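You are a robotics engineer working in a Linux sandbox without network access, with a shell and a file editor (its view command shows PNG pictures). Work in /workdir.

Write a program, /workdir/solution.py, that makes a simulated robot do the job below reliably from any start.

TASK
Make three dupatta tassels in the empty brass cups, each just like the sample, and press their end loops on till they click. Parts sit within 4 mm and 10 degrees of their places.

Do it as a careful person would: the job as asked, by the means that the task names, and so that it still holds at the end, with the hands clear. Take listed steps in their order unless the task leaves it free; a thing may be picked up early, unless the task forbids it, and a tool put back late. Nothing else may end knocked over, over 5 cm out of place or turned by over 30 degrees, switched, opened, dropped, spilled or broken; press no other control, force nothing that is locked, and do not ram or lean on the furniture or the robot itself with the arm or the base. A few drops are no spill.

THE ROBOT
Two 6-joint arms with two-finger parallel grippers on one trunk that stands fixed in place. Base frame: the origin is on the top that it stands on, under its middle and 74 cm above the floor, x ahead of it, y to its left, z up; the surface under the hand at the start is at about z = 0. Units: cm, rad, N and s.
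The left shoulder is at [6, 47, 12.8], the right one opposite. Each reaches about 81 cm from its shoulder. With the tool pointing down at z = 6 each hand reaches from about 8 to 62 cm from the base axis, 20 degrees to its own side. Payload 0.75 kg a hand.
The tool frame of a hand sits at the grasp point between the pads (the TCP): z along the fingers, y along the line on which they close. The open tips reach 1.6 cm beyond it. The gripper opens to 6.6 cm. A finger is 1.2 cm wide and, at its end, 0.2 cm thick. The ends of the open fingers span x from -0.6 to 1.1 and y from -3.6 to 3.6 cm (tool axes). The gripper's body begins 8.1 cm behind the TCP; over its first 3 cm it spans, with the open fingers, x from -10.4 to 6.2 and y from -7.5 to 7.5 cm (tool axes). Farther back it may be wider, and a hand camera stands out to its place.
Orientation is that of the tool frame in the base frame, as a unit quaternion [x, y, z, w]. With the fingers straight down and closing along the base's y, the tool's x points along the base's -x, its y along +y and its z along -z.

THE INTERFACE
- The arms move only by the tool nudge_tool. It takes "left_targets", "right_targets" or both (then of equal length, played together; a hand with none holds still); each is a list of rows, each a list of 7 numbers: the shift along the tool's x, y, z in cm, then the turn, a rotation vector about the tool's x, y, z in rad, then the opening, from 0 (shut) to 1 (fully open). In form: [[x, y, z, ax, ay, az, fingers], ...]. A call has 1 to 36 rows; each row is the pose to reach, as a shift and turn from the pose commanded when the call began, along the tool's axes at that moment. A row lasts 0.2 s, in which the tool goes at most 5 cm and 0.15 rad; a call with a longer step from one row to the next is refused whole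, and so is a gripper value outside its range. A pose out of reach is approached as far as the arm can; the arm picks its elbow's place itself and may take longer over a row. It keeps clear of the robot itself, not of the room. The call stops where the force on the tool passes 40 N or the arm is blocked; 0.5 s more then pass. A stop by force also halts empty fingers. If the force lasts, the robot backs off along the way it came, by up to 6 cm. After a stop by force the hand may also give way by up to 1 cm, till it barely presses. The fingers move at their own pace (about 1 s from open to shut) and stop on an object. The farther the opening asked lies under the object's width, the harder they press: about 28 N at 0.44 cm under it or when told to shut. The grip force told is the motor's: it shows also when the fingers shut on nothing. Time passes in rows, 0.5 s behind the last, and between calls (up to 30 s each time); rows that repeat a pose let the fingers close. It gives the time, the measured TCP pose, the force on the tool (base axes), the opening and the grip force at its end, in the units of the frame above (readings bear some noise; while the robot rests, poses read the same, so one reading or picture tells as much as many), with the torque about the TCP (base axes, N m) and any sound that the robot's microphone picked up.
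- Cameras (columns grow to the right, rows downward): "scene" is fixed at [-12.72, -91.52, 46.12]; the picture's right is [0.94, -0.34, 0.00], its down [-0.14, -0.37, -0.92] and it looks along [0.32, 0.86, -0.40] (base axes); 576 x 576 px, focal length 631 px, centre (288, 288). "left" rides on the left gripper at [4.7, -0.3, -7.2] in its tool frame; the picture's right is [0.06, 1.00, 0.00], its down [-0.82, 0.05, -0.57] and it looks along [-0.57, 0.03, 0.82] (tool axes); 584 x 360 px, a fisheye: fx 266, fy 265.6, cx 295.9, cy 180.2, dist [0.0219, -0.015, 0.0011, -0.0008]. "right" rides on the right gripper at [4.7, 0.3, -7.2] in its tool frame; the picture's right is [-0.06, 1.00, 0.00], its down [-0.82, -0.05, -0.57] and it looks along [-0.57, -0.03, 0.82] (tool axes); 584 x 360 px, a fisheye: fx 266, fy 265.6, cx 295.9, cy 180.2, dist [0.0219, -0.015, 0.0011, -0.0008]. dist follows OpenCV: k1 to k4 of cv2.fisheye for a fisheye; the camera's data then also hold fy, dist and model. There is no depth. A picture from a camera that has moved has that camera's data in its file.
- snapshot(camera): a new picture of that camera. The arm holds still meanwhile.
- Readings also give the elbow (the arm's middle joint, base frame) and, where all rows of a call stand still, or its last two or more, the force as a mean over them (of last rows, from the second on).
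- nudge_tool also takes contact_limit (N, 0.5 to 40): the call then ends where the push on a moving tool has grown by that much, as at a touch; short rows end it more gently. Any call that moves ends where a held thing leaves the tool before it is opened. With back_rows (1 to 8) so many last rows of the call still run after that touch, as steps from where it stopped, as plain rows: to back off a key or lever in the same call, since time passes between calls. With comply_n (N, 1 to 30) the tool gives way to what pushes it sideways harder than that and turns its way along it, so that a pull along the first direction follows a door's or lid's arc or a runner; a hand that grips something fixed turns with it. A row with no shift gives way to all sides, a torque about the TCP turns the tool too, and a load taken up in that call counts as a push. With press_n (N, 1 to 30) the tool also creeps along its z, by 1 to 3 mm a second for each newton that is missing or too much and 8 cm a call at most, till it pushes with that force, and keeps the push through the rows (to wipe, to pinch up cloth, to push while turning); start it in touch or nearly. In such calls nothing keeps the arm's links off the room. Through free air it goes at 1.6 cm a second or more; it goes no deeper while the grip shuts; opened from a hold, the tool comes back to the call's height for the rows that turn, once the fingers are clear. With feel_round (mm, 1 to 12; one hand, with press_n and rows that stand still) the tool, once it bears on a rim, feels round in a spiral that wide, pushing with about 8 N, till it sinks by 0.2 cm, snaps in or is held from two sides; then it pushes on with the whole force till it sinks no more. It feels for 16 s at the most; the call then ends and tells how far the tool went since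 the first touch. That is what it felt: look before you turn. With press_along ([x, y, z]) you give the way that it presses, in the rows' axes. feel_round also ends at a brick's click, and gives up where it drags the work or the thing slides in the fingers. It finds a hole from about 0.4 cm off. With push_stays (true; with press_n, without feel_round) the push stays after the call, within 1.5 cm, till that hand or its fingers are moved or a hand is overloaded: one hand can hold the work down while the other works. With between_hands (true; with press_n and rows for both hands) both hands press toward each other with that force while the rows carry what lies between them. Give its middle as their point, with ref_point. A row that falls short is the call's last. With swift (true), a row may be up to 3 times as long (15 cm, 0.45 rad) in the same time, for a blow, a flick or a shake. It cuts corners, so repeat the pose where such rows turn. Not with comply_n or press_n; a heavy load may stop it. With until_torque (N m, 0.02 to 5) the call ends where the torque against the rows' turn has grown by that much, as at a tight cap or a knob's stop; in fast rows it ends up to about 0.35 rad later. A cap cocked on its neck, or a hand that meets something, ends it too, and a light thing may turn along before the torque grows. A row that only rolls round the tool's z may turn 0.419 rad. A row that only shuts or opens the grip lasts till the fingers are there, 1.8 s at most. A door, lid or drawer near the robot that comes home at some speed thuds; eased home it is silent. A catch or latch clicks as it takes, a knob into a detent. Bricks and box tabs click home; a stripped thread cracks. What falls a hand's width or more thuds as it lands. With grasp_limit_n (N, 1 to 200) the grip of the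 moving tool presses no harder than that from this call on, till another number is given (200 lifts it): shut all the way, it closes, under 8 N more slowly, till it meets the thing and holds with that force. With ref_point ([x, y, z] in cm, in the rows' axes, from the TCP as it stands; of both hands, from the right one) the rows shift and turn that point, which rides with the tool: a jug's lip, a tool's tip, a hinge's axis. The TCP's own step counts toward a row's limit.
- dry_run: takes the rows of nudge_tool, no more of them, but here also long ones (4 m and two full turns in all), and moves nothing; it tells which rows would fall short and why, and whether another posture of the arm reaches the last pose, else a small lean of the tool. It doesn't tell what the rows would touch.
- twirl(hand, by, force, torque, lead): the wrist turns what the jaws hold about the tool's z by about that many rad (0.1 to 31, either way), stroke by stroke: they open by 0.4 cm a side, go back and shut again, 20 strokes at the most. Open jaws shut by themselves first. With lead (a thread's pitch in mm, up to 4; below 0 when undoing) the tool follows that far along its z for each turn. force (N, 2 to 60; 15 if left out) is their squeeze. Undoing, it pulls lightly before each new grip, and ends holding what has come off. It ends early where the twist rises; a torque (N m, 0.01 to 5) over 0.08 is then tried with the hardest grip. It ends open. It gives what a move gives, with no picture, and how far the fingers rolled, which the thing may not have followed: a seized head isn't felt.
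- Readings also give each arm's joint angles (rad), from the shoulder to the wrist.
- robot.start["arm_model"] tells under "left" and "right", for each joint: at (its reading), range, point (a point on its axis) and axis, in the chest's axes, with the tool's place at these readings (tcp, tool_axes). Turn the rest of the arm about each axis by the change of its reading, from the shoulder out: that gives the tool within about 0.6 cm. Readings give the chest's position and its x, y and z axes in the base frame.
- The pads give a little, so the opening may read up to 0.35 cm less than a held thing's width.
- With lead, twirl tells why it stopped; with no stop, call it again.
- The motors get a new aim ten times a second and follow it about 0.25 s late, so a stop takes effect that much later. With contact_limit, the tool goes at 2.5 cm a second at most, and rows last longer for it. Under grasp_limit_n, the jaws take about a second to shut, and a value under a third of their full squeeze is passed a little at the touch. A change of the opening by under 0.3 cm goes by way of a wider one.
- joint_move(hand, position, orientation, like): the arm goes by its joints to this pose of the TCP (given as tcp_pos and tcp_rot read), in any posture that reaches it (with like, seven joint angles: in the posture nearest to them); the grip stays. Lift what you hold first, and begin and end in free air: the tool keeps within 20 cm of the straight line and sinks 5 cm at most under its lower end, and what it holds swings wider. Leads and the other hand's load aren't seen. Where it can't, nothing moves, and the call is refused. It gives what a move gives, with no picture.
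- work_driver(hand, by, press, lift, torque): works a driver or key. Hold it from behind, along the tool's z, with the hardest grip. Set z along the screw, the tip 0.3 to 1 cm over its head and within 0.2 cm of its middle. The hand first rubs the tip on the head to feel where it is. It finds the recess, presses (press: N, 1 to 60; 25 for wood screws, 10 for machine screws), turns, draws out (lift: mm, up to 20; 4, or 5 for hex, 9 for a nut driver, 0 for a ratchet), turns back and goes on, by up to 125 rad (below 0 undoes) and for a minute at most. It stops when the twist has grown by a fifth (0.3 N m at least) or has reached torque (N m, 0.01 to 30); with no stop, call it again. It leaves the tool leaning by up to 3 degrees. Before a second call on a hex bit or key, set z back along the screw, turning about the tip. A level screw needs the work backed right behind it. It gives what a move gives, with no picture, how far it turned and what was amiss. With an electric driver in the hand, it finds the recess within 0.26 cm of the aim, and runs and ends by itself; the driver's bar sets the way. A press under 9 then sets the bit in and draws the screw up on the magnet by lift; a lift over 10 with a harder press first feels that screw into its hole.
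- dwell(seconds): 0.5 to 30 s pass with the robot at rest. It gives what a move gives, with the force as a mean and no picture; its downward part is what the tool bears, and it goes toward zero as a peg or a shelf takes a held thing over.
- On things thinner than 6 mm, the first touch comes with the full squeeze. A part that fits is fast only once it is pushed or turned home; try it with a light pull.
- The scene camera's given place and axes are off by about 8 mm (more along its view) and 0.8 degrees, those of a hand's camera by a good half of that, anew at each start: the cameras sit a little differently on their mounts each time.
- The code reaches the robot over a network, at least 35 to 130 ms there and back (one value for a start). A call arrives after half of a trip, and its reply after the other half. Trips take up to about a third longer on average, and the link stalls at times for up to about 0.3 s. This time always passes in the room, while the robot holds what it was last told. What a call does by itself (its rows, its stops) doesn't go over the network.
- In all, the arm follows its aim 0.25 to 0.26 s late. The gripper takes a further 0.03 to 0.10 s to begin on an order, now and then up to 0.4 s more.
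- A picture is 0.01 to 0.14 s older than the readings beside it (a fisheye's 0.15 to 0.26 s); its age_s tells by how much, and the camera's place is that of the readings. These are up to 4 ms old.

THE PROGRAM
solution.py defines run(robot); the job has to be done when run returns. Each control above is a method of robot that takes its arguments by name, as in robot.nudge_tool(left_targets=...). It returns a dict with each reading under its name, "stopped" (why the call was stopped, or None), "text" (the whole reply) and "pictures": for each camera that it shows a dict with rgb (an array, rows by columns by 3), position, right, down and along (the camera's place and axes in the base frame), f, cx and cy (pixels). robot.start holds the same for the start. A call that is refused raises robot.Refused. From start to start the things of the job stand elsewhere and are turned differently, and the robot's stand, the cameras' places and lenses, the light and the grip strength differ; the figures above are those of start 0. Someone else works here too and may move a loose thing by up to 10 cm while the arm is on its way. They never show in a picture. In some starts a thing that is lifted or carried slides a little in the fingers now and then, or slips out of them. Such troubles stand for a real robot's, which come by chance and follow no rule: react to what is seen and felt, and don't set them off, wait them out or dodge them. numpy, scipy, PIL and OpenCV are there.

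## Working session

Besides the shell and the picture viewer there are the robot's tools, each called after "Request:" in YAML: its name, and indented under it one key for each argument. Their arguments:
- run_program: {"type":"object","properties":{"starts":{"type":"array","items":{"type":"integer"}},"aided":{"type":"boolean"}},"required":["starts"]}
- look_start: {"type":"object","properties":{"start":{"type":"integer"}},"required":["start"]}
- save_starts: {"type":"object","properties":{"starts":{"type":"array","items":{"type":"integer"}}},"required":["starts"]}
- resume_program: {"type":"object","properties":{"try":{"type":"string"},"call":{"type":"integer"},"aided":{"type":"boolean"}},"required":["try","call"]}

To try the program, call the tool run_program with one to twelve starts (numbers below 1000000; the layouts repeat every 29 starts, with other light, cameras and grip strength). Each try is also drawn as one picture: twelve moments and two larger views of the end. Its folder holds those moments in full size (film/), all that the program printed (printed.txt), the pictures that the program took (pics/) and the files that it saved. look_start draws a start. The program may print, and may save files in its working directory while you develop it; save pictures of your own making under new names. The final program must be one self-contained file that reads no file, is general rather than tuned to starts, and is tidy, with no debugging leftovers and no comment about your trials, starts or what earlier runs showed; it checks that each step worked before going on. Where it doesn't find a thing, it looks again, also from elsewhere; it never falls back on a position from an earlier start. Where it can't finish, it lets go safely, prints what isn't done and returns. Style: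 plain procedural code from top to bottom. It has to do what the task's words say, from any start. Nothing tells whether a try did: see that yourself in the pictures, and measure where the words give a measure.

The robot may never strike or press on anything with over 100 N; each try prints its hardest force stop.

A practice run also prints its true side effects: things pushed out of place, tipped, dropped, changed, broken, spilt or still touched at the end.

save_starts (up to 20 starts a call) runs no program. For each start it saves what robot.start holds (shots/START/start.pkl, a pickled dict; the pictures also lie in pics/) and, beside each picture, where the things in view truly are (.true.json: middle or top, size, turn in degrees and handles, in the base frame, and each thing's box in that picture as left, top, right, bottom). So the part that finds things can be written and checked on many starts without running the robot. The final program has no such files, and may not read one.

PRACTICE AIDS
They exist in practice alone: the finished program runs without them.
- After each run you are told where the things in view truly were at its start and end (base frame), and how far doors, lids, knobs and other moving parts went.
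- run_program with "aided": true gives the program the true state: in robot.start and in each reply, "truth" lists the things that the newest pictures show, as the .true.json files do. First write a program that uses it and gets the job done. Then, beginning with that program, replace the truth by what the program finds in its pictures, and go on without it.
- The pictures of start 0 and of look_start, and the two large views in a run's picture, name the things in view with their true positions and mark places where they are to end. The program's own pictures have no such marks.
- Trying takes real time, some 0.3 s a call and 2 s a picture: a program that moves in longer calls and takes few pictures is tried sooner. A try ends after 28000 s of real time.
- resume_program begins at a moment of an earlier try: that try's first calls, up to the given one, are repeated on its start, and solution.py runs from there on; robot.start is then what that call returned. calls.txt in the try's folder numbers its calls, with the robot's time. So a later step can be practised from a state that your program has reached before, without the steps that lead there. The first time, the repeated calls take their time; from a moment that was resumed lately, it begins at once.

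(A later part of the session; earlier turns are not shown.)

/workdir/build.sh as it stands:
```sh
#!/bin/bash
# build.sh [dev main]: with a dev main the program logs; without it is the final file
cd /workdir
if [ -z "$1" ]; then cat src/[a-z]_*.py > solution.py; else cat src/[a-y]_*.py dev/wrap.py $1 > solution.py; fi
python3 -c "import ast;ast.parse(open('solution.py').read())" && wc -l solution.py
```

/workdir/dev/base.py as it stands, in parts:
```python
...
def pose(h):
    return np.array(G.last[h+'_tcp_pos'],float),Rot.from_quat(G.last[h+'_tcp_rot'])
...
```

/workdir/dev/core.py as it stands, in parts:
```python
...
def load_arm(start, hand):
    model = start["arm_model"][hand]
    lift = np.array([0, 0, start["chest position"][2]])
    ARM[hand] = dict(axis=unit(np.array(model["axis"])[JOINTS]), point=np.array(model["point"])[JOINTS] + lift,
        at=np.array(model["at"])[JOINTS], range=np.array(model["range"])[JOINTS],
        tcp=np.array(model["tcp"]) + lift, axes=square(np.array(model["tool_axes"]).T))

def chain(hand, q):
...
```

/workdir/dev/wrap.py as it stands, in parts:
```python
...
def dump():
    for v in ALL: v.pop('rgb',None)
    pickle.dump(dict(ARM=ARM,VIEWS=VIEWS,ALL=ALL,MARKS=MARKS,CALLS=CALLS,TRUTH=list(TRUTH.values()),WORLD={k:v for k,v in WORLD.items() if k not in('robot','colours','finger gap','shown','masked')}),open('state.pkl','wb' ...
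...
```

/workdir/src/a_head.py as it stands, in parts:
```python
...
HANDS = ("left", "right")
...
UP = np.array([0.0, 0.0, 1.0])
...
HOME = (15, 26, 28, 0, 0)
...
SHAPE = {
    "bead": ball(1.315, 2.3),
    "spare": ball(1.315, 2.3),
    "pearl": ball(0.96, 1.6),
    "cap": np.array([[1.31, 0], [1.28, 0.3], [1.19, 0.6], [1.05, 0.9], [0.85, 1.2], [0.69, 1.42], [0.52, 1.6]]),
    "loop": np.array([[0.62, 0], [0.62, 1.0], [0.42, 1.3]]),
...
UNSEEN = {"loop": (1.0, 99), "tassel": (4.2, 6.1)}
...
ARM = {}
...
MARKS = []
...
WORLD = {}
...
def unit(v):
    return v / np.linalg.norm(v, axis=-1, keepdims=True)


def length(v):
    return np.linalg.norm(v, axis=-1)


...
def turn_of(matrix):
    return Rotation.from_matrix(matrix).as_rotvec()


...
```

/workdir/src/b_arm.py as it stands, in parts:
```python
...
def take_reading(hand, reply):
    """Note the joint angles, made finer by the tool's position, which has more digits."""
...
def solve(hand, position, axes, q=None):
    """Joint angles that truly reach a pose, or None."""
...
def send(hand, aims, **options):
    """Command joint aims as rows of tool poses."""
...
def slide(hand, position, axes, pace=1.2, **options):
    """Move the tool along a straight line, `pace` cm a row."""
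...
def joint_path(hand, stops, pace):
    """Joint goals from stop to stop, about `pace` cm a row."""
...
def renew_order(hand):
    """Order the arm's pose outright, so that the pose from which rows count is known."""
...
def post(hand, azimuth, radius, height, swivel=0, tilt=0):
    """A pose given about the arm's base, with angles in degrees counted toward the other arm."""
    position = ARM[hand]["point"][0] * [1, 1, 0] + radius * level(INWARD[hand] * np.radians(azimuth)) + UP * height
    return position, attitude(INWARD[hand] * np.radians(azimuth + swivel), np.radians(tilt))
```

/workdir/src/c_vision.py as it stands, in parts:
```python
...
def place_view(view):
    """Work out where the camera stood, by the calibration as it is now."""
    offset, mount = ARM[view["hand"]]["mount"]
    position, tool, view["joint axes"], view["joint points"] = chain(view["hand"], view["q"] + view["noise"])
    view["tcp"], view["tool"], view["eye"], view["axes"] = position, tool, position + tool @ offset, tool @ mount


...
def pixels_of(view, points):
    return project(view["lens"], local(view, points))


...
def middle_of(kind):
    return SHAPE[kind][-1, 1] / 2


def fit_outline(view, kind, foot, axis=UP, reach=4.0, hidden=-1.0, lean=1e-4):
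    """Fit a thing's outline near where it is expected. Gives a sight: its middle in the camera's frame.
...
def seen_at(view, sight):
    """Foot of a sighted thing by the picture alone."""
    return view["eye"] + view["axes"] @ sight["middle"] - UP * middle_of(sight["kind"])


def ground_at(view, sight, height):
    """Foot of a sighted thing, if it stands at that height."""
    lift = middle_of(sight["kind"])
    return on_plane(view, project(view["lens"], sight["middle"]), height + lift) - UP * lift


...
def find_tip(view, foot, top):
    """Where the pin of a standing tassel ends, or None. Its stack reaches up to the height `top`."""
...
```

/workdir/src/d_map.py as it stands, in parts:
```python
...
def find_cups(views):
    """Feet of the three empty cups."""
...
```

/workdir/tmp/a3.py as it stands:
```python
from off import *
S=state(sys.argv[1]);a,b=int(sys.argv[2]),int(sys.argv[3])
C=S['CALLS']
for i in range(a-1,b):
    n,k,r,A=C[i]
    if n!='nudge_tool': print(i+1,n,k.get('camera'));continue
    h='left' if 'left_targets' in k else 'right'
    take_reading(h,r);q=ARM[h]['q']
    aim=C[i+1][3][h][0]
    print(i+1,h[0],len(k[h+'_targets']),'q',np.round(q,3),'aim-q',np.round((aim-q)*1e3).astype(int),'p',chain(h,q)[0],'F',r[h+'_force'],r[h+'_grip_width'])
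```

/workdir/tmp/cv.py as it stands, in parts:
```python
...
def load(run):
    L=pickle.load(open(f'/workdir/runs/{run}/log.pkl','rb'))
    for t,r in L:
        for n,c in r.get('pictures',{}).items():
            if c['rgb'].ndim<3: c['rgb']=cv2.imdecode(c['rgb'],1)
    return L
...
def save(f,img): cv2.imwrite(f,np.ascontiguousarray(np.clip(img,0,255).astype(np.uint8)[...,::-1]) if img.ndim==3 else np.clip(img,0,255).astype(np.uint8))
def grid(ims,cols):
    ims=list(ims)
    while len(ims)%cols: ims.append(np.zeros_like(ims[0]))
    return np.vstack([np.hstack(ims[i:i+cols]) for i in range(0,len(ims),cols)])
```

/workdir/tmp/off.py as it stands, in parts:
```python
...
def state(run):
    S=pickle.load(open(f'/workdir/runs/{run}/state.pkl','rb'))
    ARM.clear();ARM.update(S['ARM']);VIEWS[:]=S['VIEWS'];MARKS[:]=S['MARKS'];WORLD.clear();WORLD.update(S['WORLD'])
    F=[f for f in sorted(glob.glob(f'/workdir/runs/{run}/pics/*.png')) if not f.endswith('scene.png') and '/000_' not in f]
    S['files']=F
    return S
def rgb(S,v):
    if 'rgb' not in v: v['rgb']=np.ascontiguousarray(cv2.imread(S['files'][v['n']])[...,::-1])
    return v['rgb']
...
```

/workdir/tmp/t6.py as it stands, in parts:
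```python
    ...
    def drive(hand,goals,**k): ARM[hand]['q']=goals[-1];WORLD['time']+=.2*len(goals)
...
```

View /workdir/tmp/a.png

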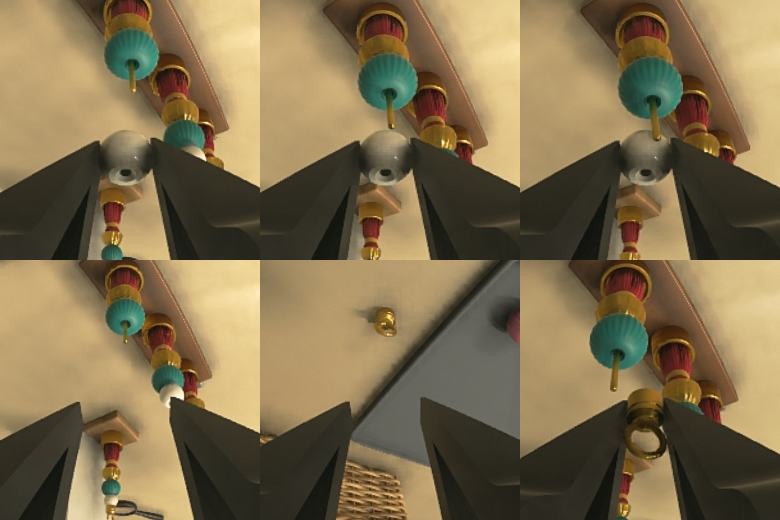

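```bash
cd /workdir/tmp; ls ../runs; cat > a4.py <<'E'
from off import *
D=[]
for run in sys.argv[1:]:
    S=state(run);C=S['CALLS'];last={}
    for i,(n,k,r,A) in enumerate(C[:-1]):
        for h in HANDS:
            if h+'_joint angles' not in r: continue
            take_reading(h,r);q=ARM[h]['q']
            if n=='nudge_tool' and h+'_targets' in k and h in last and not r['stopped']:
                aim=C[i+1][3][h][0];p,t,ax,pt=chain(h,q)
                P=[pt[2],pt[4],p,p+t[:,0]*10]
                arms=np.array([[np.cross(ax[j],x-pt[j])@-UP for x in P] for j in range(6)])
                arms[3:,:2]=0;arms[2,0]=0
                D.append(dict(run=run,i=i+1,h=h,q=q,dq=q-last[h],daim=aim-A[h][0],lag=aim-q,arms=arms,rows=len(k[h+'_targets']),F=r[h+'_force'],M=r[h+'_moment'],J=np.vstack([np.cross(ax,p-pt).T/100,ax.T]),p=p))
            last[h]=q
pickle.dump(D,open('lags.pkl','wb'));print(len(D))
E
python3 a4.py 008_start22 008_start15; cat > a5.py <<'E'
from off import *
D=pickle.load(open('lags.pkl','rb'))
ims=[]
for j in range(6):
    im=np.full((330,420,3),255,np.uint8)
    X=np.array([d['arms'][j]@np.array([0,.6,.4,0] if j<3 else [0,0,1,0]) if j not in(0,5) else d['q'][j]*10 for d in D]);Y=np.array([d['lag'][j] for d in D])*1e3
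    lo,hi=X.min()-1,X.max()+1;yl,yh=(-55,15) if j in(1,) else (-35,20) if j==2 else (-15,15)
    for y in range(-60,30,5):
        py=int(320-(y-yl)/(yh-yl)*310);cv2.line(im,(0,py),(420,py),(220,220,220) if y else (120,120,120));cv2.putText(im,str(y),(0,py),0,.35,(0,0,0))
    cv2.putText(im,f'j{j} {lo:.0f}..{hi:.0f}',(150,12),0,.45,(0,0,0))
    for d,x,y in zip(D,X,Y):
        dq=d['dq'][j]
        if abs(dq)<.003: continue
        c=(255,0,0) if dq>0 else (0,0,255)
        P=(int(25+(x-lo)/(hi-lo)*390),int(320-(y-yl)/(yh-yl)*310))
        if abs(dq)<.05: cv2.circle(im,P,2,c,-1 if '22' in d['run'] else 1)
        else: cv2.circle(im,P,1,tuple(v//2+110 for v in c),-1)
    ims.append(im)
save('a.png',grid(ims,3))
E
rm -f a.png; python3 a5.py
```

```text
004_start4
005_start10
005_start4
006_start0
006_start11
006_start15
006_start2
006_start22
006_start5
006_start6
006_start7
007_start2
007_start22
008_start15
008_start22
371
```

View /workdir/tmp/a.png

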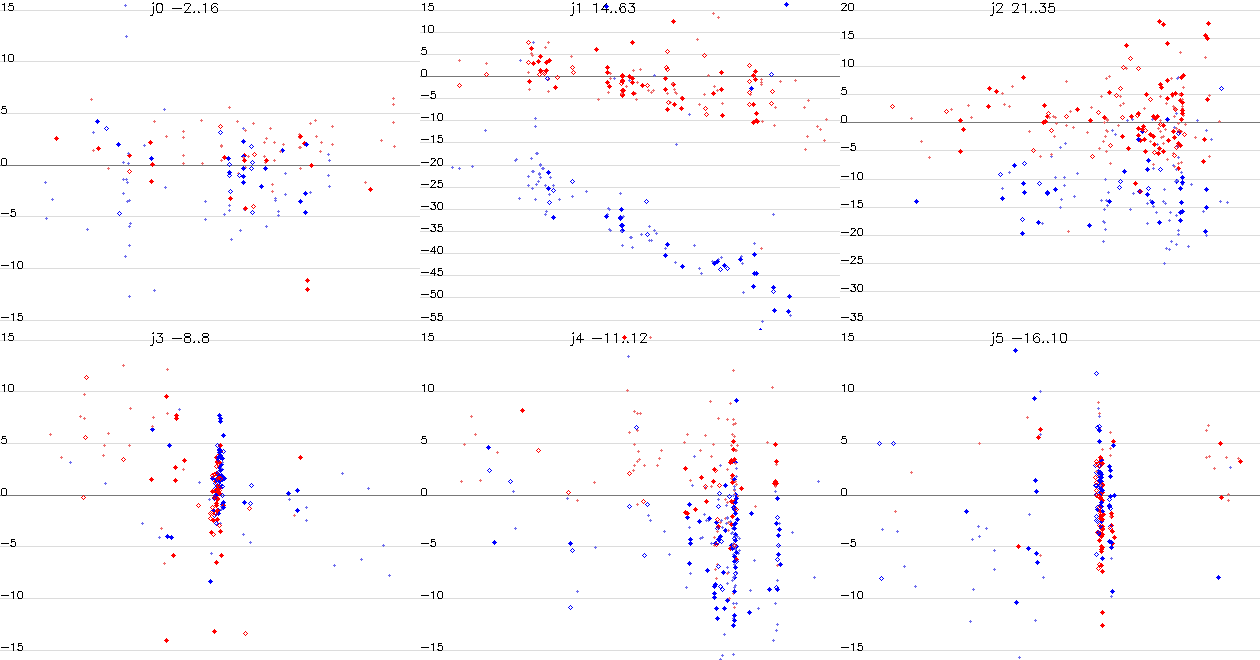

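```bash
cd /workdir/tmp; cat > a6.py <<'E'
from off import *
D=pickle.load(open('lags.pkl','rb'))
ims=[]
T=np.array([-(d['J'].T@np.r_[d['F'],d['M']]) for d in D]);L=np.array([d['lag'] for d in D])*1e3
for j in range(6):
    im=np.full((330,420,3),255,np.uint8)
    X=T[:,j];Y=L[:,j]
    if j in(1,2):
        A=np.c_[X,np.array([d['arms'][j][:3] for d in D]),np.ones(len(X))];c=np.linalg.lstsq(A,Y,rcond=None)[0];Y=Y-A[:,1:]@c[1:];print(j,np.round(c,3),np.std(Y-c[0]*X))
    else:
        A=np.c_[X,np.array([d['arms'][j][2:] for d in D]),np.ones(len(X))];c=np.linalg.lstsq(A,Y,rcond=None)[0];print(j,np.round(c,3),np.std(Y-A@c),np.std(Y))
    lo,hi=np.percentile(X,[1,99]);yl,yh=np.percentile(Y,[1,99])
    for y in range(-60,30,5):
        py=int(320-(y-yl)/(yh-yl)*310);cv2.line(im,(0,py),(420,py),(220,220,220) if y else (120,120,120));cv2.putText(im,str(y),(0,py),0,.35,(0,0,0))
    cv2.putText(im,f'j{j} {lo:.2f}..{hi:.2f}',(150,12),0,.45,(0,0,0))
    for d,x,y in zip(D,X,Y):
        dq=d['dq'][j]
        c=(255,0,0) if dq>0.003 else (0,0,255) if dq<-.003 else (0,160,0)
        P=(int(25+(x-lo)/(hi-lo)*390),int(320-(y-yl)/(yh-yl)*310))
        cv2.circle(im,P,2,c,-1)
    ims.append(im)
save('a.png',grid(ims,3))
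E
rm -f a.png; python3 a6.py
```

```text
0 [ 2.62 -2.38 -0.97  0.15] 2.968299978200705 3.161682744910502
1 [ 4.09  1.53 -1.21 -0.61 40.25] 13.908611855551833
2 [ 2.14 -0.   -0.37  0.09  1.67] 6.149690888768925
3 [ 3.32 -0.86  0.16  0.55] 3.228296479751038 3.4993239679423045
4 [ 0.31 -0.09 -0.26 -2.08] 6.520312433410006 6.661914392039415
5 [  3.22 -24.57  -1.14  -0.45] 4.284291909134093 4.299874811320103
```

View /workdir/tmp/a.png

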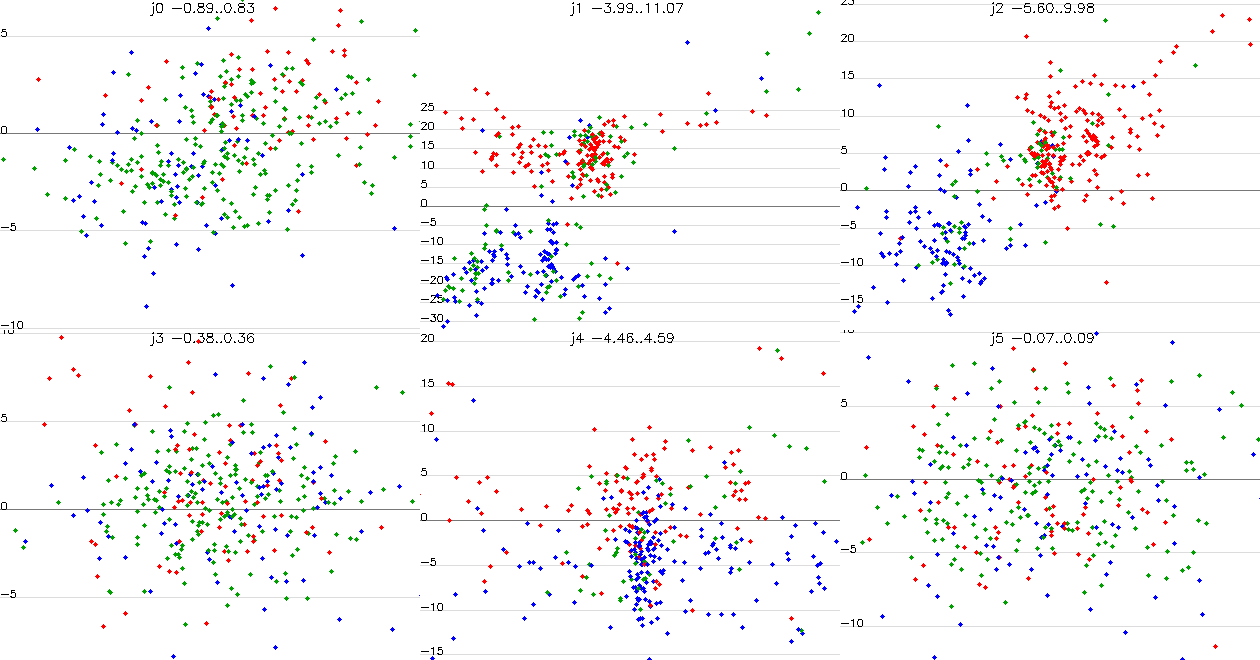

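```bash
cd /workdir/tmp; cat > a7.py <<'E'
from off import *
from scipy.optimize import least_squares
D=pickle.load(open('lags.pkl','rb'))
L=np.array([d['lag'] for d in D])*1e3;dq=np.array([d['dq'] for d in D]);A=np.array([d['arms'] for d in D]);da=np.array([d['daim'] for d in D])
grp=np.array([d['run'][-2:]+d['h'][0] for d in D])
for j,cols in((1,[0,1,2]),(2,[1,2]),(4,[2]),(3,[2]),(0,[]),(5,[])):
  for s in(1,-1):
    m=(dq[:,j]*s>.012)
    X=np.c_[np.ones(m.sum()),A[m,j][:,cols]];y=L[m,j]
    r=least_squares(lambda c:X@c-y,np.zeros(X.shape[1]),loss='soft_l1',f_scale=3)
    e=y-X@r.x
    print(j,s,m.sum(),np.round(r.x,3),'mad',round(1.48*np.median(abs(e)),1),{g:round(np.median(e[grp[m]==g]),1) for g in sorted(set(grp[m]))})
w=np.array([.3,.35,.35,0])
G=A@w
R=np.zeros_like(L)
for j in range(6):
  for s in(1,-1):
    m=(dq[:,j]*s>.012)
    X=np.c_[np.ones(m.sum()),G[m,j]];y=L[m,j]
    r=least_squares(lambda c:np.r_[X@c-y,c[1]*3],np.zeros(2),loss='soft_l1',f_scale=3);e=y-X@r.x;R[m,j]=e
    print(j,s,np.round(r.x,3),round(1.48*np.median(abs(e)),1))
m=(abs(dq[:,[1,2,4]])>.012).all(1)&(abs(R).max(1)<15)
print(np.round(np.corrcoef(R[m][:,[1,2,4]].T),2))
J=np.array([d['J'] for d in D])
print('cart',np.std(np.einsum('nij,nj->ni',J[m],R[m]),0))
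m=abs(da).max(1)<1e-6
print('still',m.sum(),np.std(dq[m],0)*1e3,np.std(np.einsum('nij,nj->ni',J[m],dq[m]),0)*1e3)
E
python3 a7.py
```

```text
1 1 98 [12.95  0.16 -0.42 -0.01] mad 3.2 {np.str_('15l'): np.float64(-0.4), np.str_('15r'): np.float64(-0.6), np.str_('22l'): np.float64(-0.2), np.str_('22r'): np.float64(0.2)}
1 -1 98 [-22.21  -0.74  -0.04  -0.11] mad 4.2 {np.str_('15l'): np.float64(0.3), np.str_('15r'): np.float64(-3.3), np.str_('22l'): np.float64(-0.3), np.str_('22r'): np.float64(1.0)}
2 1 129 [-1.78  0.1  -0.01] mad 4.6 {np.str_('15l'): np.float64(1.6), np.str_('15r'): np.float64(-0.3), np.str_('22l'): np.float64(-1.9), np.str_('22r'): np.float64(1.6)}
2 -1 95 [-11.94  -0.09   0.07] mad 6.9 {np.str_('15l'): np.float64(-1.6), np.str_('15r'): np.float64(2.3), np.str_('22l'): np.float64(1.6), np.str_('22r'): np.float64(-1.7)}
4 1 91 [ 3.06 -0.25] mad 5.1 {np.str_('15l'): np.float64(-0.3), np.str_('15r'): np.float64(0.5), np.str_('22l'): np.float64(0.3), np.str_('22r'): np.float64(-0.3)}
4 -1 138 [-3.85 -0.24] mad 4.0 {np.str_('15l'): np.float64(-0.3), np.str_('15r'): np.float64(0.7), np.str_('22l'): np.float64(-0.1), np.str_('22r'): np.float64(1.0)}
3 1 32 [ 1.99 -0.8 ] mad 4.6 {np.str_('15l'): np.float64(-0.8), np.str_('15r'): np.float64(3.5), np.str_('22l'): np.float64(-0.8), np.str_('22r'): np.float64(0.3)}
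3 -1 32 [-1.03 -0.46] mad 4.3 {np.str_('15l'): np.float64(0.2), np.str_('15r'): np.float64(-0.3), np.str_('22l'): np.float64(-0.5), np.str_('22r'): np.float64(0.9)}
0 1 57 [1.95] mad 2.0 {np.str_('15l'): np.float64(1.6), np.str_('15r'): np.float64(-0.9), np.str_('22l'): np.float64(-0.3), np.str_('22r'): np.float64(0.0)}
0 -1 54 [-2.65] mad 3.3 {np.str_('15l'): np.float64(-1.4), np.str_('15r'): np.float64(-0.4), np.str_('22l'): np.float64(0.2), np.str_('22r'): np.float64(-0.2)}
5 1 39 [2.24] mad 5.2 {np.str_('15l'): np.float64(-3.8), np.str_('15r'): np.float64(-0.0), np.str_('22l'): np.float64(0.5), np.str_('22r'): np.float64(1.6)}
5 -1 40 [-2.75] mad 7.3 {np.str_('15l'): np.float64(1.1), np.str_('15r'): np.float64(-0.5), np.str_('22l'): np.float64(3.2), np.str_('22r'): np.float64(-1.5)}
0 1 [ 1.97 -0.14] 1.9
0 -1 [-2.64 -0.07] 3.3
1 1 [ 6.89 -0.28] 3.7
1 -1 [-9.15 -0.84] 4.0
2 1 [-0.79  0.07] 4.4
2 -1 [-13.94   0.08] 6.8
3 1 [ 2.72 -1.57] 3.9
3 -1 [-1.12 -0.95] 4.3
4 1 [ 3.02 -0.68] 5.1
4 -1 [-3.95 -0.63] 4.1
5 1 [2.24 0.  ] 5.2
5 -1 [-2.75  0.01] 7.3
[[ 1.   -0.51  0.28]
 [-0.51  1.   -0.7 ]
 [ 0.28 -0.7   1.  ]]
cart [0.74 0.87 1.58 3.29 2.78 2.43]
still 39 [1.89 4.28 2.53 4.62 3.63 5.36] [0.9  0.73 2.45 4.81 3.84 2.9 ]
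```

```bash
cd /workdir; cat > dev/m3.py <<'E'
def main(robot):
    WORLD['robot']=robot
    for h in HANDS: load_arm(h,robot.start)
    h='right'
    slide(h,*post(h,*HOME),pace=3.0);renew_order(h)
    drive(h,joint_path(h,[ARM[h]['q'],solve(h,*post(h,30,48,24,0,18))],4))
    p0,a0=pose(h)
    def rec(tag,f,n):
        R=[]
        for k in range(n):
            f(k);p,a=pose(h);R.append(np.r_[(p-p0)*10,turn_of(a@a0.T)*1e3])
        R=np.array(R);print(tag,'std',R.std(0),'diff',np.diff(R,axis=0).std(0)/2**.5);print(np.round(R[:12,[0,1,2,5]].T,1))
    rec('1row',lambda k:send(h,[ARM[h]['aim']]),24)
    rec('6rows',lambda k:send(h,[ARM[h]['aim']]*6),24)
    rec('dwell',lambda k:take_reading(h,robot.dwell(seconds=1)),6)
    rec('limit',lambda k:send(h,[ARM[h]['aim']]*2,contact_limit=30),16)
    q=ARM[h]['q'];a=ARM[h]['aim'];d=(solve(h,p0-3*UP,a0,q)-solve(h,p0,a0,q))/30
    rec('down',lambda k:send(h,[a+d*(k+1)]),30)
E
./build.sh dev/m3.py; cd tmp; cat > a8.py <<'E'
from off import *
from scipy.optimize import least_squares
for run in ('008_start22','008_start15'):
  S=state(run);A=S['ALL']
  cups=[m for m in MARKS if m['kind']=='cup']
  for c in cups:
    obs=[]
    for v in A[23:]:
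        place_view(v);tip=c['foot']+UP*13
        d=length(tip-v['eye'])
        if not 8<d<19 or length(v['tcp'][:2]-tip[:2])>5 or v['tcp'][2]<17.2 or v['tcp'][2]>20.5 or v['width']>3: continue
        rgb(S,v);t=find_tip(v,c['foot'],12.3)
        if t is not None and WORLD['tip debug'][0]>5: obs.append((v['eye'],unit(t-v['eye']),v['hand'][0],t-c['foot']))
    for o in obs: print('  ',o[2],o[1],o[3])
    if len({o[2] for o in obs})>1:
        r=least_squares(lambda x:np.concatenate([np.cross(x-e,d) for e,d,_,_ in obs]),c['foot']+UP*13);print(run,r.x-c['foot']*[1,1,0],np.std(r.fun))
E
python3 a8.py
```

```text
1351 solution.py
   r [ 0.28  0.47 -0.84] [-0.11  0.13 13.  ]
   r [ 0.26  0.46 -0.85] [-0.13  0.17 13.  ]
   r [ 0.26  0.49 -0.83] [-0.1   0.15 13.  ]
   r [ 0.26  0.47 -0.84] [-0.06  0.16 13.  ]
   l [ 0.34 -0.4  -0.85] [-0.12  0.11 13.  ]
   l [ 0.28 -0.33 -0.9 ] [-0.09  0.09 13.  ]
   l [ 0.33 -0.4  -0.86] [-0.09  0.13 13.  ]
   l [ 0.37 -0.34 -0.86] [-0.1   0.19 13.  ]
   l [ 0.36 -0.37 -0.86] [-0.1   0.15 13.  ]
   l [ 0.38 -0.38 -0.84] [-0.11  0.16 13.  ]
   l [ 0.38 -0.36 -0.85] [-0.09  0.13 13.  ]
   r [ 0.33  0.45 -0.83] [-0.05  0.05 13.  ]
   l [ 0.41 -0.39 -0.82] [-0.11  0.02 13.  ]
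```

Request:
run_program:
  starts: [22]
  aided: true

```text
start 22: the program ran to its end; ended at 117 s after 103 calls; force stops 0; side effects: none; picture: runs/009_start22/film.png
truly, at the start (base frame, cm): silk tassel middle [33.7, 46.7, 7.2], turned -90.0 degrees; bell cap middle [40.7, -9.4, 1.2], turned -69.0 degrees; large bead middle [26.1, -15.0, 1.6], turned 91.0 degrees; pearl bead middle [25.8, -23.7, 1.2], turned 155.0 degrees; silk tassel middle [33.7, 40.9, 7.2], turned -90.0 degrees; bell cap middle [19.2, 10.9, 0.8], turned 136.0 degrees; large bead middle [48.1, -1.7, 1.2], turned 130.0 degrees; pearl bead middle [40.5, -0.9, 0.8], turned -18.0 degrees; silk tassel middle [33.7, 35.1, 7.2], turned -90.0 degrees; bell cap middle [49.5, 7.2, 0.8], turned -160.0 degrees; large bead middle [40.0, 16.5, 1.2], turned -113.0 degrees; pearl bead middle [10.8, -18.1, 0.8], turned 68.0 degrees; end loop middle [30.1, -16.0, 1.7], turned -63.0 degrees; end loop middle [32.1, -34.8, 1.3], turned -70.0 degrees; end loop middle [10.0, -2.9, 1.3], turned 86.0 degrees; spare bead middle [33.9, -10.2, 1.2], turned -85.0 degrees
truly, at the end (base frame, cm): silk tassel middle [33.7, 46.7, 7.2], turned -90.0 degrees; bell cap middle [40.7, -9.4, 1.2], turned -69.0 degrees; large bead middle [26.1, -15.0, 1.6], turned 91.0 degrees; pearl bead middle [25.8, -23.7, 1.2], turned 155.0 degrees; silk tassel middle [33.7, 40.9, 7.2], turned -90.0 degrees; bell cap middle [19.2, 10.9, 0.8], turned 136.0 degrees; large bead middle [48.1, -1.7, 1.2], turned 130.0 degrees; pearl bead middle [40.5, -0.9, 0.8], turned -18.0 degrees; silk tassel middle [33.7, 35.1, 7.2], turned -90.0 degrees; bell cap middle [49.5, 7.2, 0.8], turned -160.0 degrees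; large bead middle [40.0, 16.5, 1.2], turned -113.0 degrees; pearl bead middle [10.8, -18.1, 0.8], turned 68.0 degrees; end loop middle [30.1, -16.0, 1.7], turned -63.0 degrees; end loop middle [32.1, -34.8, 1.3], turned -70.0 degrees; end loop middle [10.0, -2.9, 1.3], turned 86.0 degrees; ball of yarn middle [53.1, -26.9, 4.7], turned -97.0 degrees
```

```bash
cd /workdir; cat runs/009_start22/out.txt; cd tmp; cat > a9.py <<'E'
from off import *
S=state('008_start22');C=S['CALLS']
T=[t for n,k,r,a in C[330:] for t in r.get('truth',[]) if t['name'] in('silk tassel','end loop')]
for t in T[-8:]: print(t)
E
python3 a9.py
```

```text
1row std [0.42 0.53 0.21 0.97 1.1  0.46] diff [0.05 0.04 0.07 0.19 0.25 0.1 ]
[[0.2 0.4 0.5 0.6 0.7 0.8 1.  1.1 1.2 1.2 1.1 1.3]
 [0.2 0.3 0.4 0.6 0.6 0.8 0.9 1.  1.1 1.1 1.1 1.2]
 [0.  0.2 0.3 0.6 0.7 0.8 0.7 0.9 0.9 0.8 0.8 0.8]
 [0.1 0.1 0.2 0.4 0.4 0.5 0.5 0.6 0.6 0.6 0.4 0.5]]
6rows std [0.16 0.15 0.95 1.13 1.39 0.25] diff [0.04 0.06 0.05 0.18 0.2  0.1 ]
[[ 1.8  1.8  1.8  1.9  1.9  2.   2.   2.   2.2  2.1  2.2  2.2]
 [ 2.   2.1  2.1  2.3  2.4  2.4  2.5  2.5  2.4  2.5  2.4  2.4]
 [ 0.5  0.4  0.4  0.4  0.3  0.1  0.  -0.1 -0.3 -0.4 -0.6 -0.9]
 [ 1.6  1.6  1.6  1.9  2.   1.9  2.1  2.1  1.8  1.9  1.8  1.8]]
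dwell std [0.03 0.   0.07 0.08 0.13 0.03] diff [0.02 0.   0.03 0.04 0.09 0.02]
[[ 2.4  2.4  2.4  2.4  2.4  2.4]
 [ 2.5  2.5  2.5  2.5  2.5  2.5]
 [-2.3 -2.3 -2.4 -2.4 -2.5 -2.5]
 [ 2.1  2.1  2.1  2.1  2.1  2. ]]
limit std [0.03 0.13 0.15 0.13 0.28 0.24] diff [0.03 0.03 0.04 0.11 0.16 0.05]
[[ 2.4  2.4  2.4  2.4  2.4  2.4  2.4  2.4  2.4  2.3  2.4  2.4]
 [ 2.5  2.5  2.5  2.5  2.5  2.5  2.5  2.5  2.6  2.5  2.7  2.7]
 [-2.5 -2.5 -2.5 -2.5 -2.5 -2.6 -2.6 -2.6 -2.5 -2.5 -2.4 -2.3]
 [ 2.   2.   2.   2.   2.   2.   2.   2.   2.1  2.1  2.3  2.3]]
down std [0.45 0.37 8.71 0.81 1.41 0.23] diff [0.18 0.09 0.44 0.39 0.71 0.12]
[[ 2.4  2.7  3.3  3.6  3.1  3.4  3.6  3.8  3.9  3.8  3.8  3.9]
 [ 2.9  3.   3.3  3.5  3.3  3.5  3.4  3.7  3.7  3.7  3.7  4. ]
 [-2.2 -2.2 -2.4 -2.9 -4.8 -5.2 -5.5 -7.1 -7.7 -8.6 -9.2 -9.8]
 [ 2.8  2.7  2.6  2.5  2.8  2.7  2.4  2.7  2.6  2.7  2.7  3. ]]
END t 117.0 calls 103 pics 0 cpu 2
{'name': 'end loop', 'centre': [24.1, 4.5, 0.5], 'size': [1.4, 1.3, 2.6], 'yaw': -150.0, 'tilt': 108, 'foot_top_z': [-0.5, 1.5]}
{'name': 'end loop', 'centre': [32.3, 10.0, 14.6], 'size': [1.4, 1.3, 2.6], 'yaw': 55.0, 'tilt': 46, 'foot_top_z': [13.1, 16.0]}
{'name': 'silk tassel', 'centre': [32.4, 3.1, 8.2], 'size': [2.5, 2.5, 12.9], 'yaw': -133.0, 'tilt': 0, 'foot_top_z': [1.8, 14.7]}
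{'name': 'silk tassel', 'centre': [32.1, 9.3, 8.3], 'size': [2.5, 2.5, 12.9], 'yaw': -119.0, 'tilt': 9, 'foot_top_z': [1.8, 14.9]}
{'name': 'silk tassel', 'centre': [32.5, 17.0, 8.2], 'size': [2.5, 2.5, 12.9], 'yaw': -118.0, 'tilt': 0, 'foot_top_z': [1.8, 14.7]}
{'name': 'end loop', 'centre': [32.6, 16.9, 15.4], 'size': [1.4, 1.3, 2.6], 'yaw': -46.0, 'tilt': 0, 'foot_top_z': [14.1, 16.6]}
{'name': 'end loop', 'centre': [24.1, 4.5, 0.5], 'size': [1.4, 1.3, 2.6], 'yaw': -150.0, 'tilt': 108, 'foot_top_z': [-0.5, 1.5]}
{'name': 'end loop', 'centre': [32.4, 10.1, 14.5], 'size': [1.4, 1.3, 2.6], 'yaw': 56.0, 'tilt': 50, 'foot_top_z': [13.1, 15.9]}
```

```bash
cd /workdir/tmp; cat > b1.py <<'E'
from off import *
S=state('008_start22');A=S['ALL']
def crop(v,x0,x1,y0,y1,s=2): return cv2.resize(rgb(S,v)[y0:y1,x0:x1],None,fx=s,fy=s,interpolation=cv2.INTER_CUBIC)
ims=[]
for k in (24,25,26,27):
    v=A[k];place_view(v);rgb(S,v)
    im=crop(v,215,375,20,300)
    if k==24:
        foot=np.array([33.68,46.9,.8])
        for z,r in[(z,r) for r,z in SHAPE['tassel']]+[(12.9,.13)]:
            a=np.linspace(0,6.3,40)[:,None];P=pixels_of(v,foot+UP*z+r*(np.cos(a)*[1,0,0]+np.sin(a)*[0,1,0]))
            for p in P: cv2.circle(im,tuple(np.round((p-[215,20]+.5)*2-.5).astype(int)),0,(0,255,255),-1)
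    ims.append(im)
save('a.png',np.hstack(ims))
E
rm -f a.png; python3 b1.py
```

```text
(no output)
```

View /workdir/tmp/a.png

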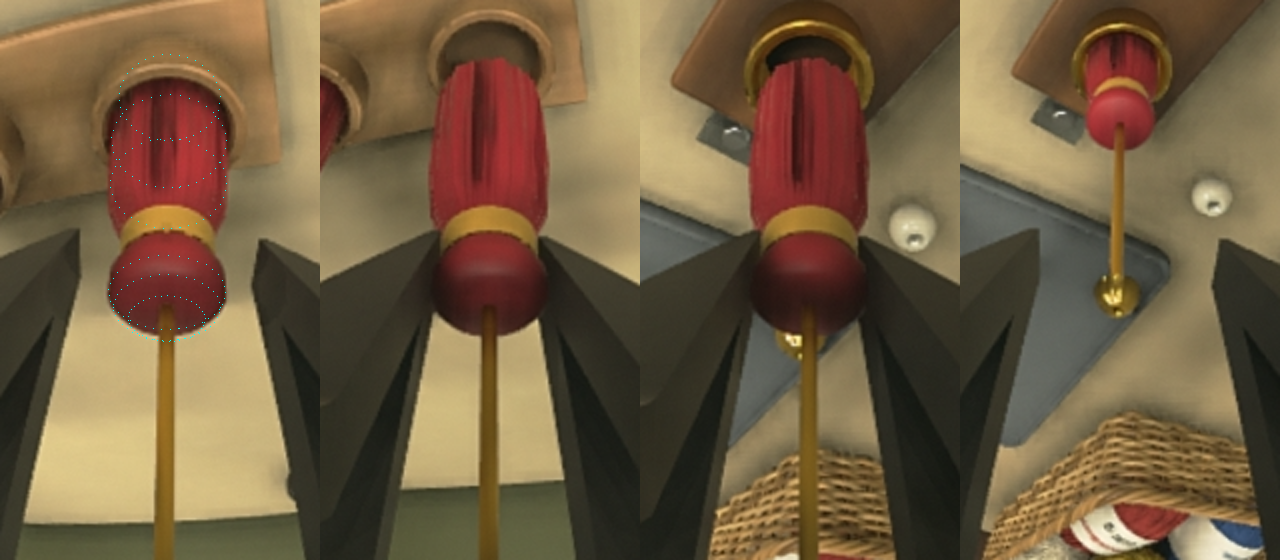

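```bash
cd /workdir/tmp; cat > b2.py <<'E'
from off import *
SS=[]
for run in('008_start22','008_start15'):
    S=state(run);A=S['ALL']
    for v in A[23:38]: place_view(v);rgb(S,v)
    SS.append((dict(ARM),A,[m for m in MARKS if m['kind']=='tassel' and m['floor']<1]))
def test(verbose=False):
    R=[]
    for arm,A,ms in SS:
        ARM.clear();ARM.update(arm)
        for k in(23,28,33):
            a,b,c=A[k:k+3]
            m=min(ms,key=lambda m:length(m['foot'][:2]-b['tcp'][:2]))
            fa=ground_at(a,fit_outline(a,'tassel',m['foot'],reach=6,hidden=2.2),.8)
            sb=fit_outline(b,'tassel',fa,reach=6,hidden=2.2);fb=ground_at(b,sb,.8)
            ft=b['tool'].T@(fa-b['tcp']);ax=b['tool'].T@UP;ft[1]=-5.9*ax[1]
            s=fit_outline(c,'tassel',c['tcp']+c['tool']@ft,c['tool']@ax,reach=8,lean=.1)
            o,M=ARM['left']['mount'];axm=M@s['axis'];fm=o+M@s['middle']-axm*middle_of('tassel')
            R.append(np.r_[(b['tool'].T@(fb-fa))[0],(seen_at(b,sb)-fb)[2],np.degrees(axm[0]-ax[0]),(fm-ft)[[0,2]],s['match']])
    R=np.array(R);return R.mean(0),R.std(0)
base=SHAPE['tassel'].copy()
for dz in(0,-.1,-.2,-.3):
  for r0 in(1.25,1.15):
    SHAPE['tassel']=base+np.array([[r0-1.25,0],[0,0],[0,0],[0,dz],[0,dz],[0,dz]]);UNSEEN['tassel']=(4.2,6.1+dz)
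    print(dz,r0,*test())
E
python3 b2.py
```

```text
0 1.25 [ 0.11  0.02  2.99 -0.18 -0.07  0.92] [0.04 0.03 0.41 0.02 0.05 0.05]
0 1.15 [ 0.1   0.01  1.39 -0.04 -0.09  0.88] [0.03 0.04 0.39 0.02 0.06 0.06]
-0.1 1.25 [ 0.08  0.11  2.06 -0.11 -0.13  0.92] [0.03 0.04 0.34 0.02 0.05 0.07]
-0.1 1.15 [ 0.07  0.1   0.43  0.02 -0.15  0.91] [0.03 0.04 0.42 0.02 0.05 0.07]
-0.2 1.25 [ 0.04  0.17  0.93 -0.05 -0.18  0.91] [0.02 0.05 0.45 0.02 0.05 0.05]
-0.2 1.15 [ 0.03  0.16 -0.76  0.09 -0.21  0.9 ] [0.02 0.05 0.34 0.02 0.05 0.06]
-0.3 1.25 [ 0.    0.23  0.01  0.02 -0.25  0.9 ] [0.02 0.05 0.6  0.03 0.05 0.04]
-0.3 1.15 [-0.    0.23 -1.68  0.15 -0.29  0.91] [0.02 0.05 0.42 0.02 0.05 0.05]
```

```bash
cd /workdir/tmp; python3 - <<'E'
s=open('b2.py').read()
s=s[:s.index('base=')]+'''
for prof in ([[1.25,0],[1.25,2],[1.15,3.5],[1.0,5.9],[.9,6.25],[.62,6.5]],[[1.27,0],[1.29,2],[1.2,3.5],[1.0,5.9],[.9,6.25],[.62,6.5]],[[1.25,0],[1.3,2],[1.22,3.5],[1.0,5.8],[.9,6.25],[.62,6.55]],[[1.2,0],[1.3,1.5],[1.25,3.3],[1.0,5.8],[.9,6.25],[.62,6.55]]):
    SHAPE['tassel']=np.array(prof);UNSEEN['tassel']=(4.0,5.7)
    print(*test())
'''
exec(s)
E
```

```text
[ 0.01  0.2   0.02  0.03 -0.25  0.91] [0.02 0.05 0.44 0.02 0.04 0.06]
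[-0.08 -0.01 -2.84  0.05  0.05  0.91] [0.02 0.04 0.59 0.02 0.04 0.07]
[-0.1  -0.07 -3.67  0.06  0.15  0.9 ] [0.02 0.03 0.54 0.01 0.04 0.06]
[-0.13 -0.14 -4.97  0.14  0.18  0.9 ] [0.03 0.04 0.56 0.02 0.04 0.04]
```

```bash
cd /workdir/tmp; python3 a3.py 008_start22 374 386; cat > b3.py <<'E'
from off import *
S=state('008_start22');A=S['ALL'];C=S['CALLS']
for i in range(373,386):
    print(i+1,[(t['name'][:4],t['centre'],t['tilt']) for t in C[i][2].get('truth',[]) if abs(t['centre'][1]-9.5)<2 and t['centre'][2]>12])
def crop(v,x0,x1,y0,y1,s=2): return cv2.resize(rgb(S,v)[y0:y1,x0:x1],None,fx=s,fy=s,interpolation=cv2.INTER_CUBIC)
save('a.png',np.hstack([crop(A[k],235,365,20,230) for k in (113,114,115,119,120)]))
E
rm -f a.png; python3 b3.py
```

```text
374 snapshot right
375 r 16 q [1.13 0.78 0.55 0.01 1.34 0.07] aim-q [ -3  -1 -22  -3   3   4] p [32.89 10.63 18.7 ] F [-10.7, -23.2, -9.1] 1.18
376 snapshot right
377 r 4 q [ 1.14  0.71  0.77 -0.    1.21  0.08] aim-q [  0 -54  12   4 -14  -5] p [32.42  9.98 15.96] F [12.7, 25.3, 5.5] 1.18
378 r 2 q [1.14 0.71 0.77 0.   1.21 0.08] aim-q [  0 -50 -19   5   5  -9] p [32.36  9.99 16.4 ] F [0.3, 0.0, -7.3] 1.18
379 r 2 q [1.14 0.7  0.76 0.01 1.21 0.07] aim-q [  0 -51 -15   3   3  -5] p [32.35 10.04 16.69] F [-0.7, 0.0, -7.0] 1.18
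380 r 2 q [1.14 0.7  0.76 0.01 1.22 0.07] aim-q [  0 -51 -16   0   1   3] p [32.28 10.   16.72] F [0.0, 0.0, -6.0] 1.18
381 r 2 q [1.14 0.7  0.75 0.   1.22 0.07] aim-q [ -1 -51 -12   2  -9   3] p [32.35 10.06 16.97] F [1.8, 0.7, -3.8] 1.18
382 snapshot right
383 r 5 q [1.14 0.69 0.81 0.01 1.18 0.07] aim-q [ -1 -53   5   3  -9   3] p [32.27  9.97 15.96] F [11.3, 24.4, 5.6] 1.18
384 r 2 q [1.14 0.69 0.81 0.   1.17 0.07] aim-q [-1  4 18  2  0 -1] p [32.24  9.92 15.87] F [7.2, 12.9, 16.1] 1.18
385 r 2 q [1.14 0.69 0.82 0.   1.18 0.07] aim-q [-1 16 15  2  1 -1] p [32.15  9.68 15.84] F [-6.2, -12.9, 7.4] 1.18
386 r 2 q [1.14 0.69 0.83 0.   1.18 0.07] aim-q [-1 24 15  2 10 -1] p [32.07  9.58 15.49] F [5.0, 8.9, 17.5] 1.2
374 [('pear', [32.5, 10.0, 13.1], 0)]
375 [('pear', [32.5, 10.0, 13.1], 0), ('end ', [33.0, 10.8, 18.0], 0)]
376 [('pear', [32.5, 10.0, 13.1], 0), ('end ', [33.0, 10.8, 18.0], 0)]
377 [('pear', [32.1, 9.6, 13.1], 3), ('end ', [32.5, 10.1, 15.3], 1)]
378 [('pear', [32.1, 9.6, 13.1], 3), ('end ', [32.5, 10.1, 15.7], 1)]
379 [('pear', [32.1, 9.6, 13.1], 3), ('end ', [32.4, 10.2, 16.0], 0)]
380 [('pear', [32.1, 9.6, 13.1], 3), ('end ', [32.4, 10.2, 16.0], 1)]
381 [('pear', [32.1, 9.6, 13.1], 3), ('end ', [32.5, 10.2, 16.3], 0)]
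382 [('pear', [32.1, 9.6, 13.1], 3), ('end ', [32.5, 10.2, 16.3], 0)]
383 [('pear', [32.0, 9.5, 13.2], 4), ('end ', [32.4, 10.1, 15.3], 0)]
384 [('pear', [32.0, 9.4, 13.1], 2), ('end ', [32.4, 10.1, 15.2], 0)]
385 [('pear', [31.9, 9.2, 13.1], 4), ('end ', [32.3, 9.9, 15.2], 4)]
386 [('pear', [31.8, 8.8, 13.1], 7), ('end ', [32.3, 10.0, 14.9], 30)]
```

View /workdir/tmp/a.png

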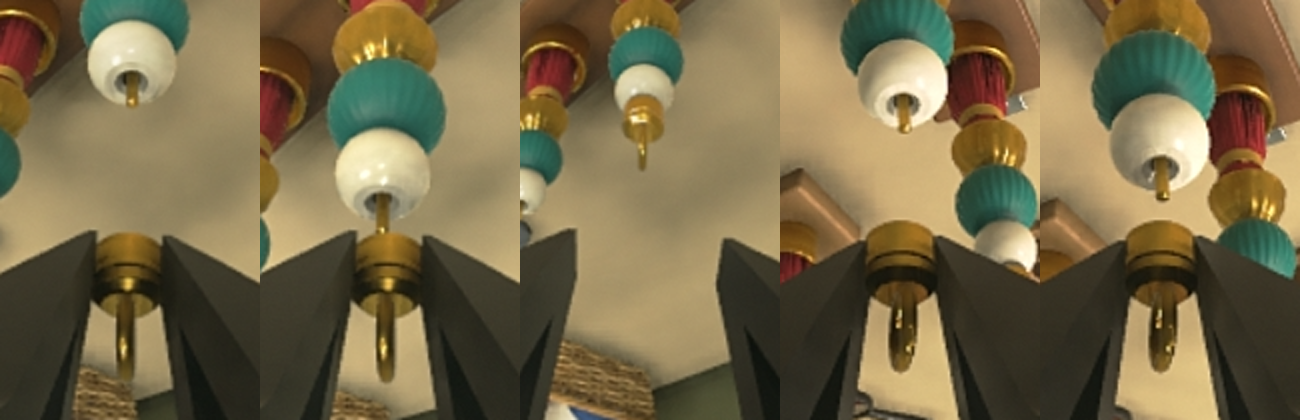

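```bash
cd /workdir/tmp; cat > b4.py <<'E'
from off import *
ims=[]
for run,off in(('008_start22',[-.13,.17,0]),('008_start15',[-.12,.05,0])):
    S=state(run);A=S['ALL'];cups=[m for m in MARKS if m['kind']=='cup']
    for v in A[:38]: place_view(v);rgb(S,v)
    print(run,[c['foot'] for c in cups],find_cups(A[:23]))
    for hid in(-1,.3,1.5):
      for name,V in(('survey',A[:23]),('close',A[26:38])):
        R=[]
        for v in V:
            for c in cups:
                if name=='close' and not(v['n']==26 or v['n']==27 and c is not cups[0]) : continue
                d=length(c['foot']-v['eye'])
                if d>45: continue
                s=fit_outline(v,'cup',c['foot']+off,reach=3+60/d,hidden=hid)
                if s and s['match']>.55:
                    e=ground_at(v,s,1.6)-c['foot']-off;u=unit((c['foot']-v['eye'])*[1,1,0]);R.append([e@u,e@np.cross(UP,u),s['match'],length(s['middle'])/d])
        if R: print(hid,name,len(R),np.mean(R,0),np.std(R,0))
    for v in (A[26],A[27],A[21]):
        c=cups[1]['foot']+off;p=pixels_of(v,c+UP*1.5).astype(int)
        x0,y0=max(p[0]-35,0),max(p[1]-35,0)
        im=cv2.resize(v['rgb'][y0:y0+70,x0:x0+70],None,fx=3,fy=3,interpolation=cv2.INTER_CUBIC)
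        for z,r in((0,1.72),(2.4,1.72)):
            a=np.linspace(0,6.3,30)[:,None];P=pixels_of(v,c+UP*z+r*(np.cos(a)*[1,0,0]+np.sin(a)*[0,1,0]))
            for p in P: cv2.circle(im,tuple(np.round((p-[x0,y0]+.5)*3-.5).astype(int)),0,(0,255,255),-1)
        ims.append(cv2.resize(im,(210,210)) if im.size else np.zeros((210,210,3)))
save('a.png',np.hstack(ims))
E
rm -f a.png; python3 b4.py
```

```text
008_start22 [array([32.63,  3.06,  1.63]), array([32.66, 10.06,  1.61]), array([32.63, 17.06,  1.65])] [array([32.38,  3.12,  1.6 ]), array([32.38, 10.12,  1.6 ]), array([32.38, 17.12,  1.6 ])]
-1 survey 26 [ 0.06 -0.07  0.77  0.98] [0.16 0.11 0.07 0.04]
-1 close 1 [ 0.15 -0.01  0.62  0.93] [0. 0. 0. 0.]
0.3 survey 24 [-0.01 -0.11  0.73  0.98] [0.26 0.15 0.1  0.03]
1.5 survey 23 [ 0.01 -0.1   0.79  0.97] [0.29 0.18 0.1  0.02]
008_start15 [array([38.24,  2.2 ,  1.63]), array([38.38,  9.2 ,  1.61]), array([38.5 , 16.2 ,  1.63])] [array([38.38,  2.38,  1.6 ]), array([38.38,  9.38,  1.6 ]), array([38.38, 16.38,  1.6 ])]
-1 survey 25 [ 0.12 -0.06  0.8   0.98] [0.07 0.08 0.07 0.03]
-1 close 1 [0.19 0.05 0.6  0.91] [0. 0. 0. 0.]
0.3 survey 23 [ 0.06 -0.08  0.74  0.97] [0.16 0.09 0.08 0.02]
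1.5 survey 22 [ 0.06 -0.11  0.78  0.97] [0.17 0.1  0.08 0.01]
```

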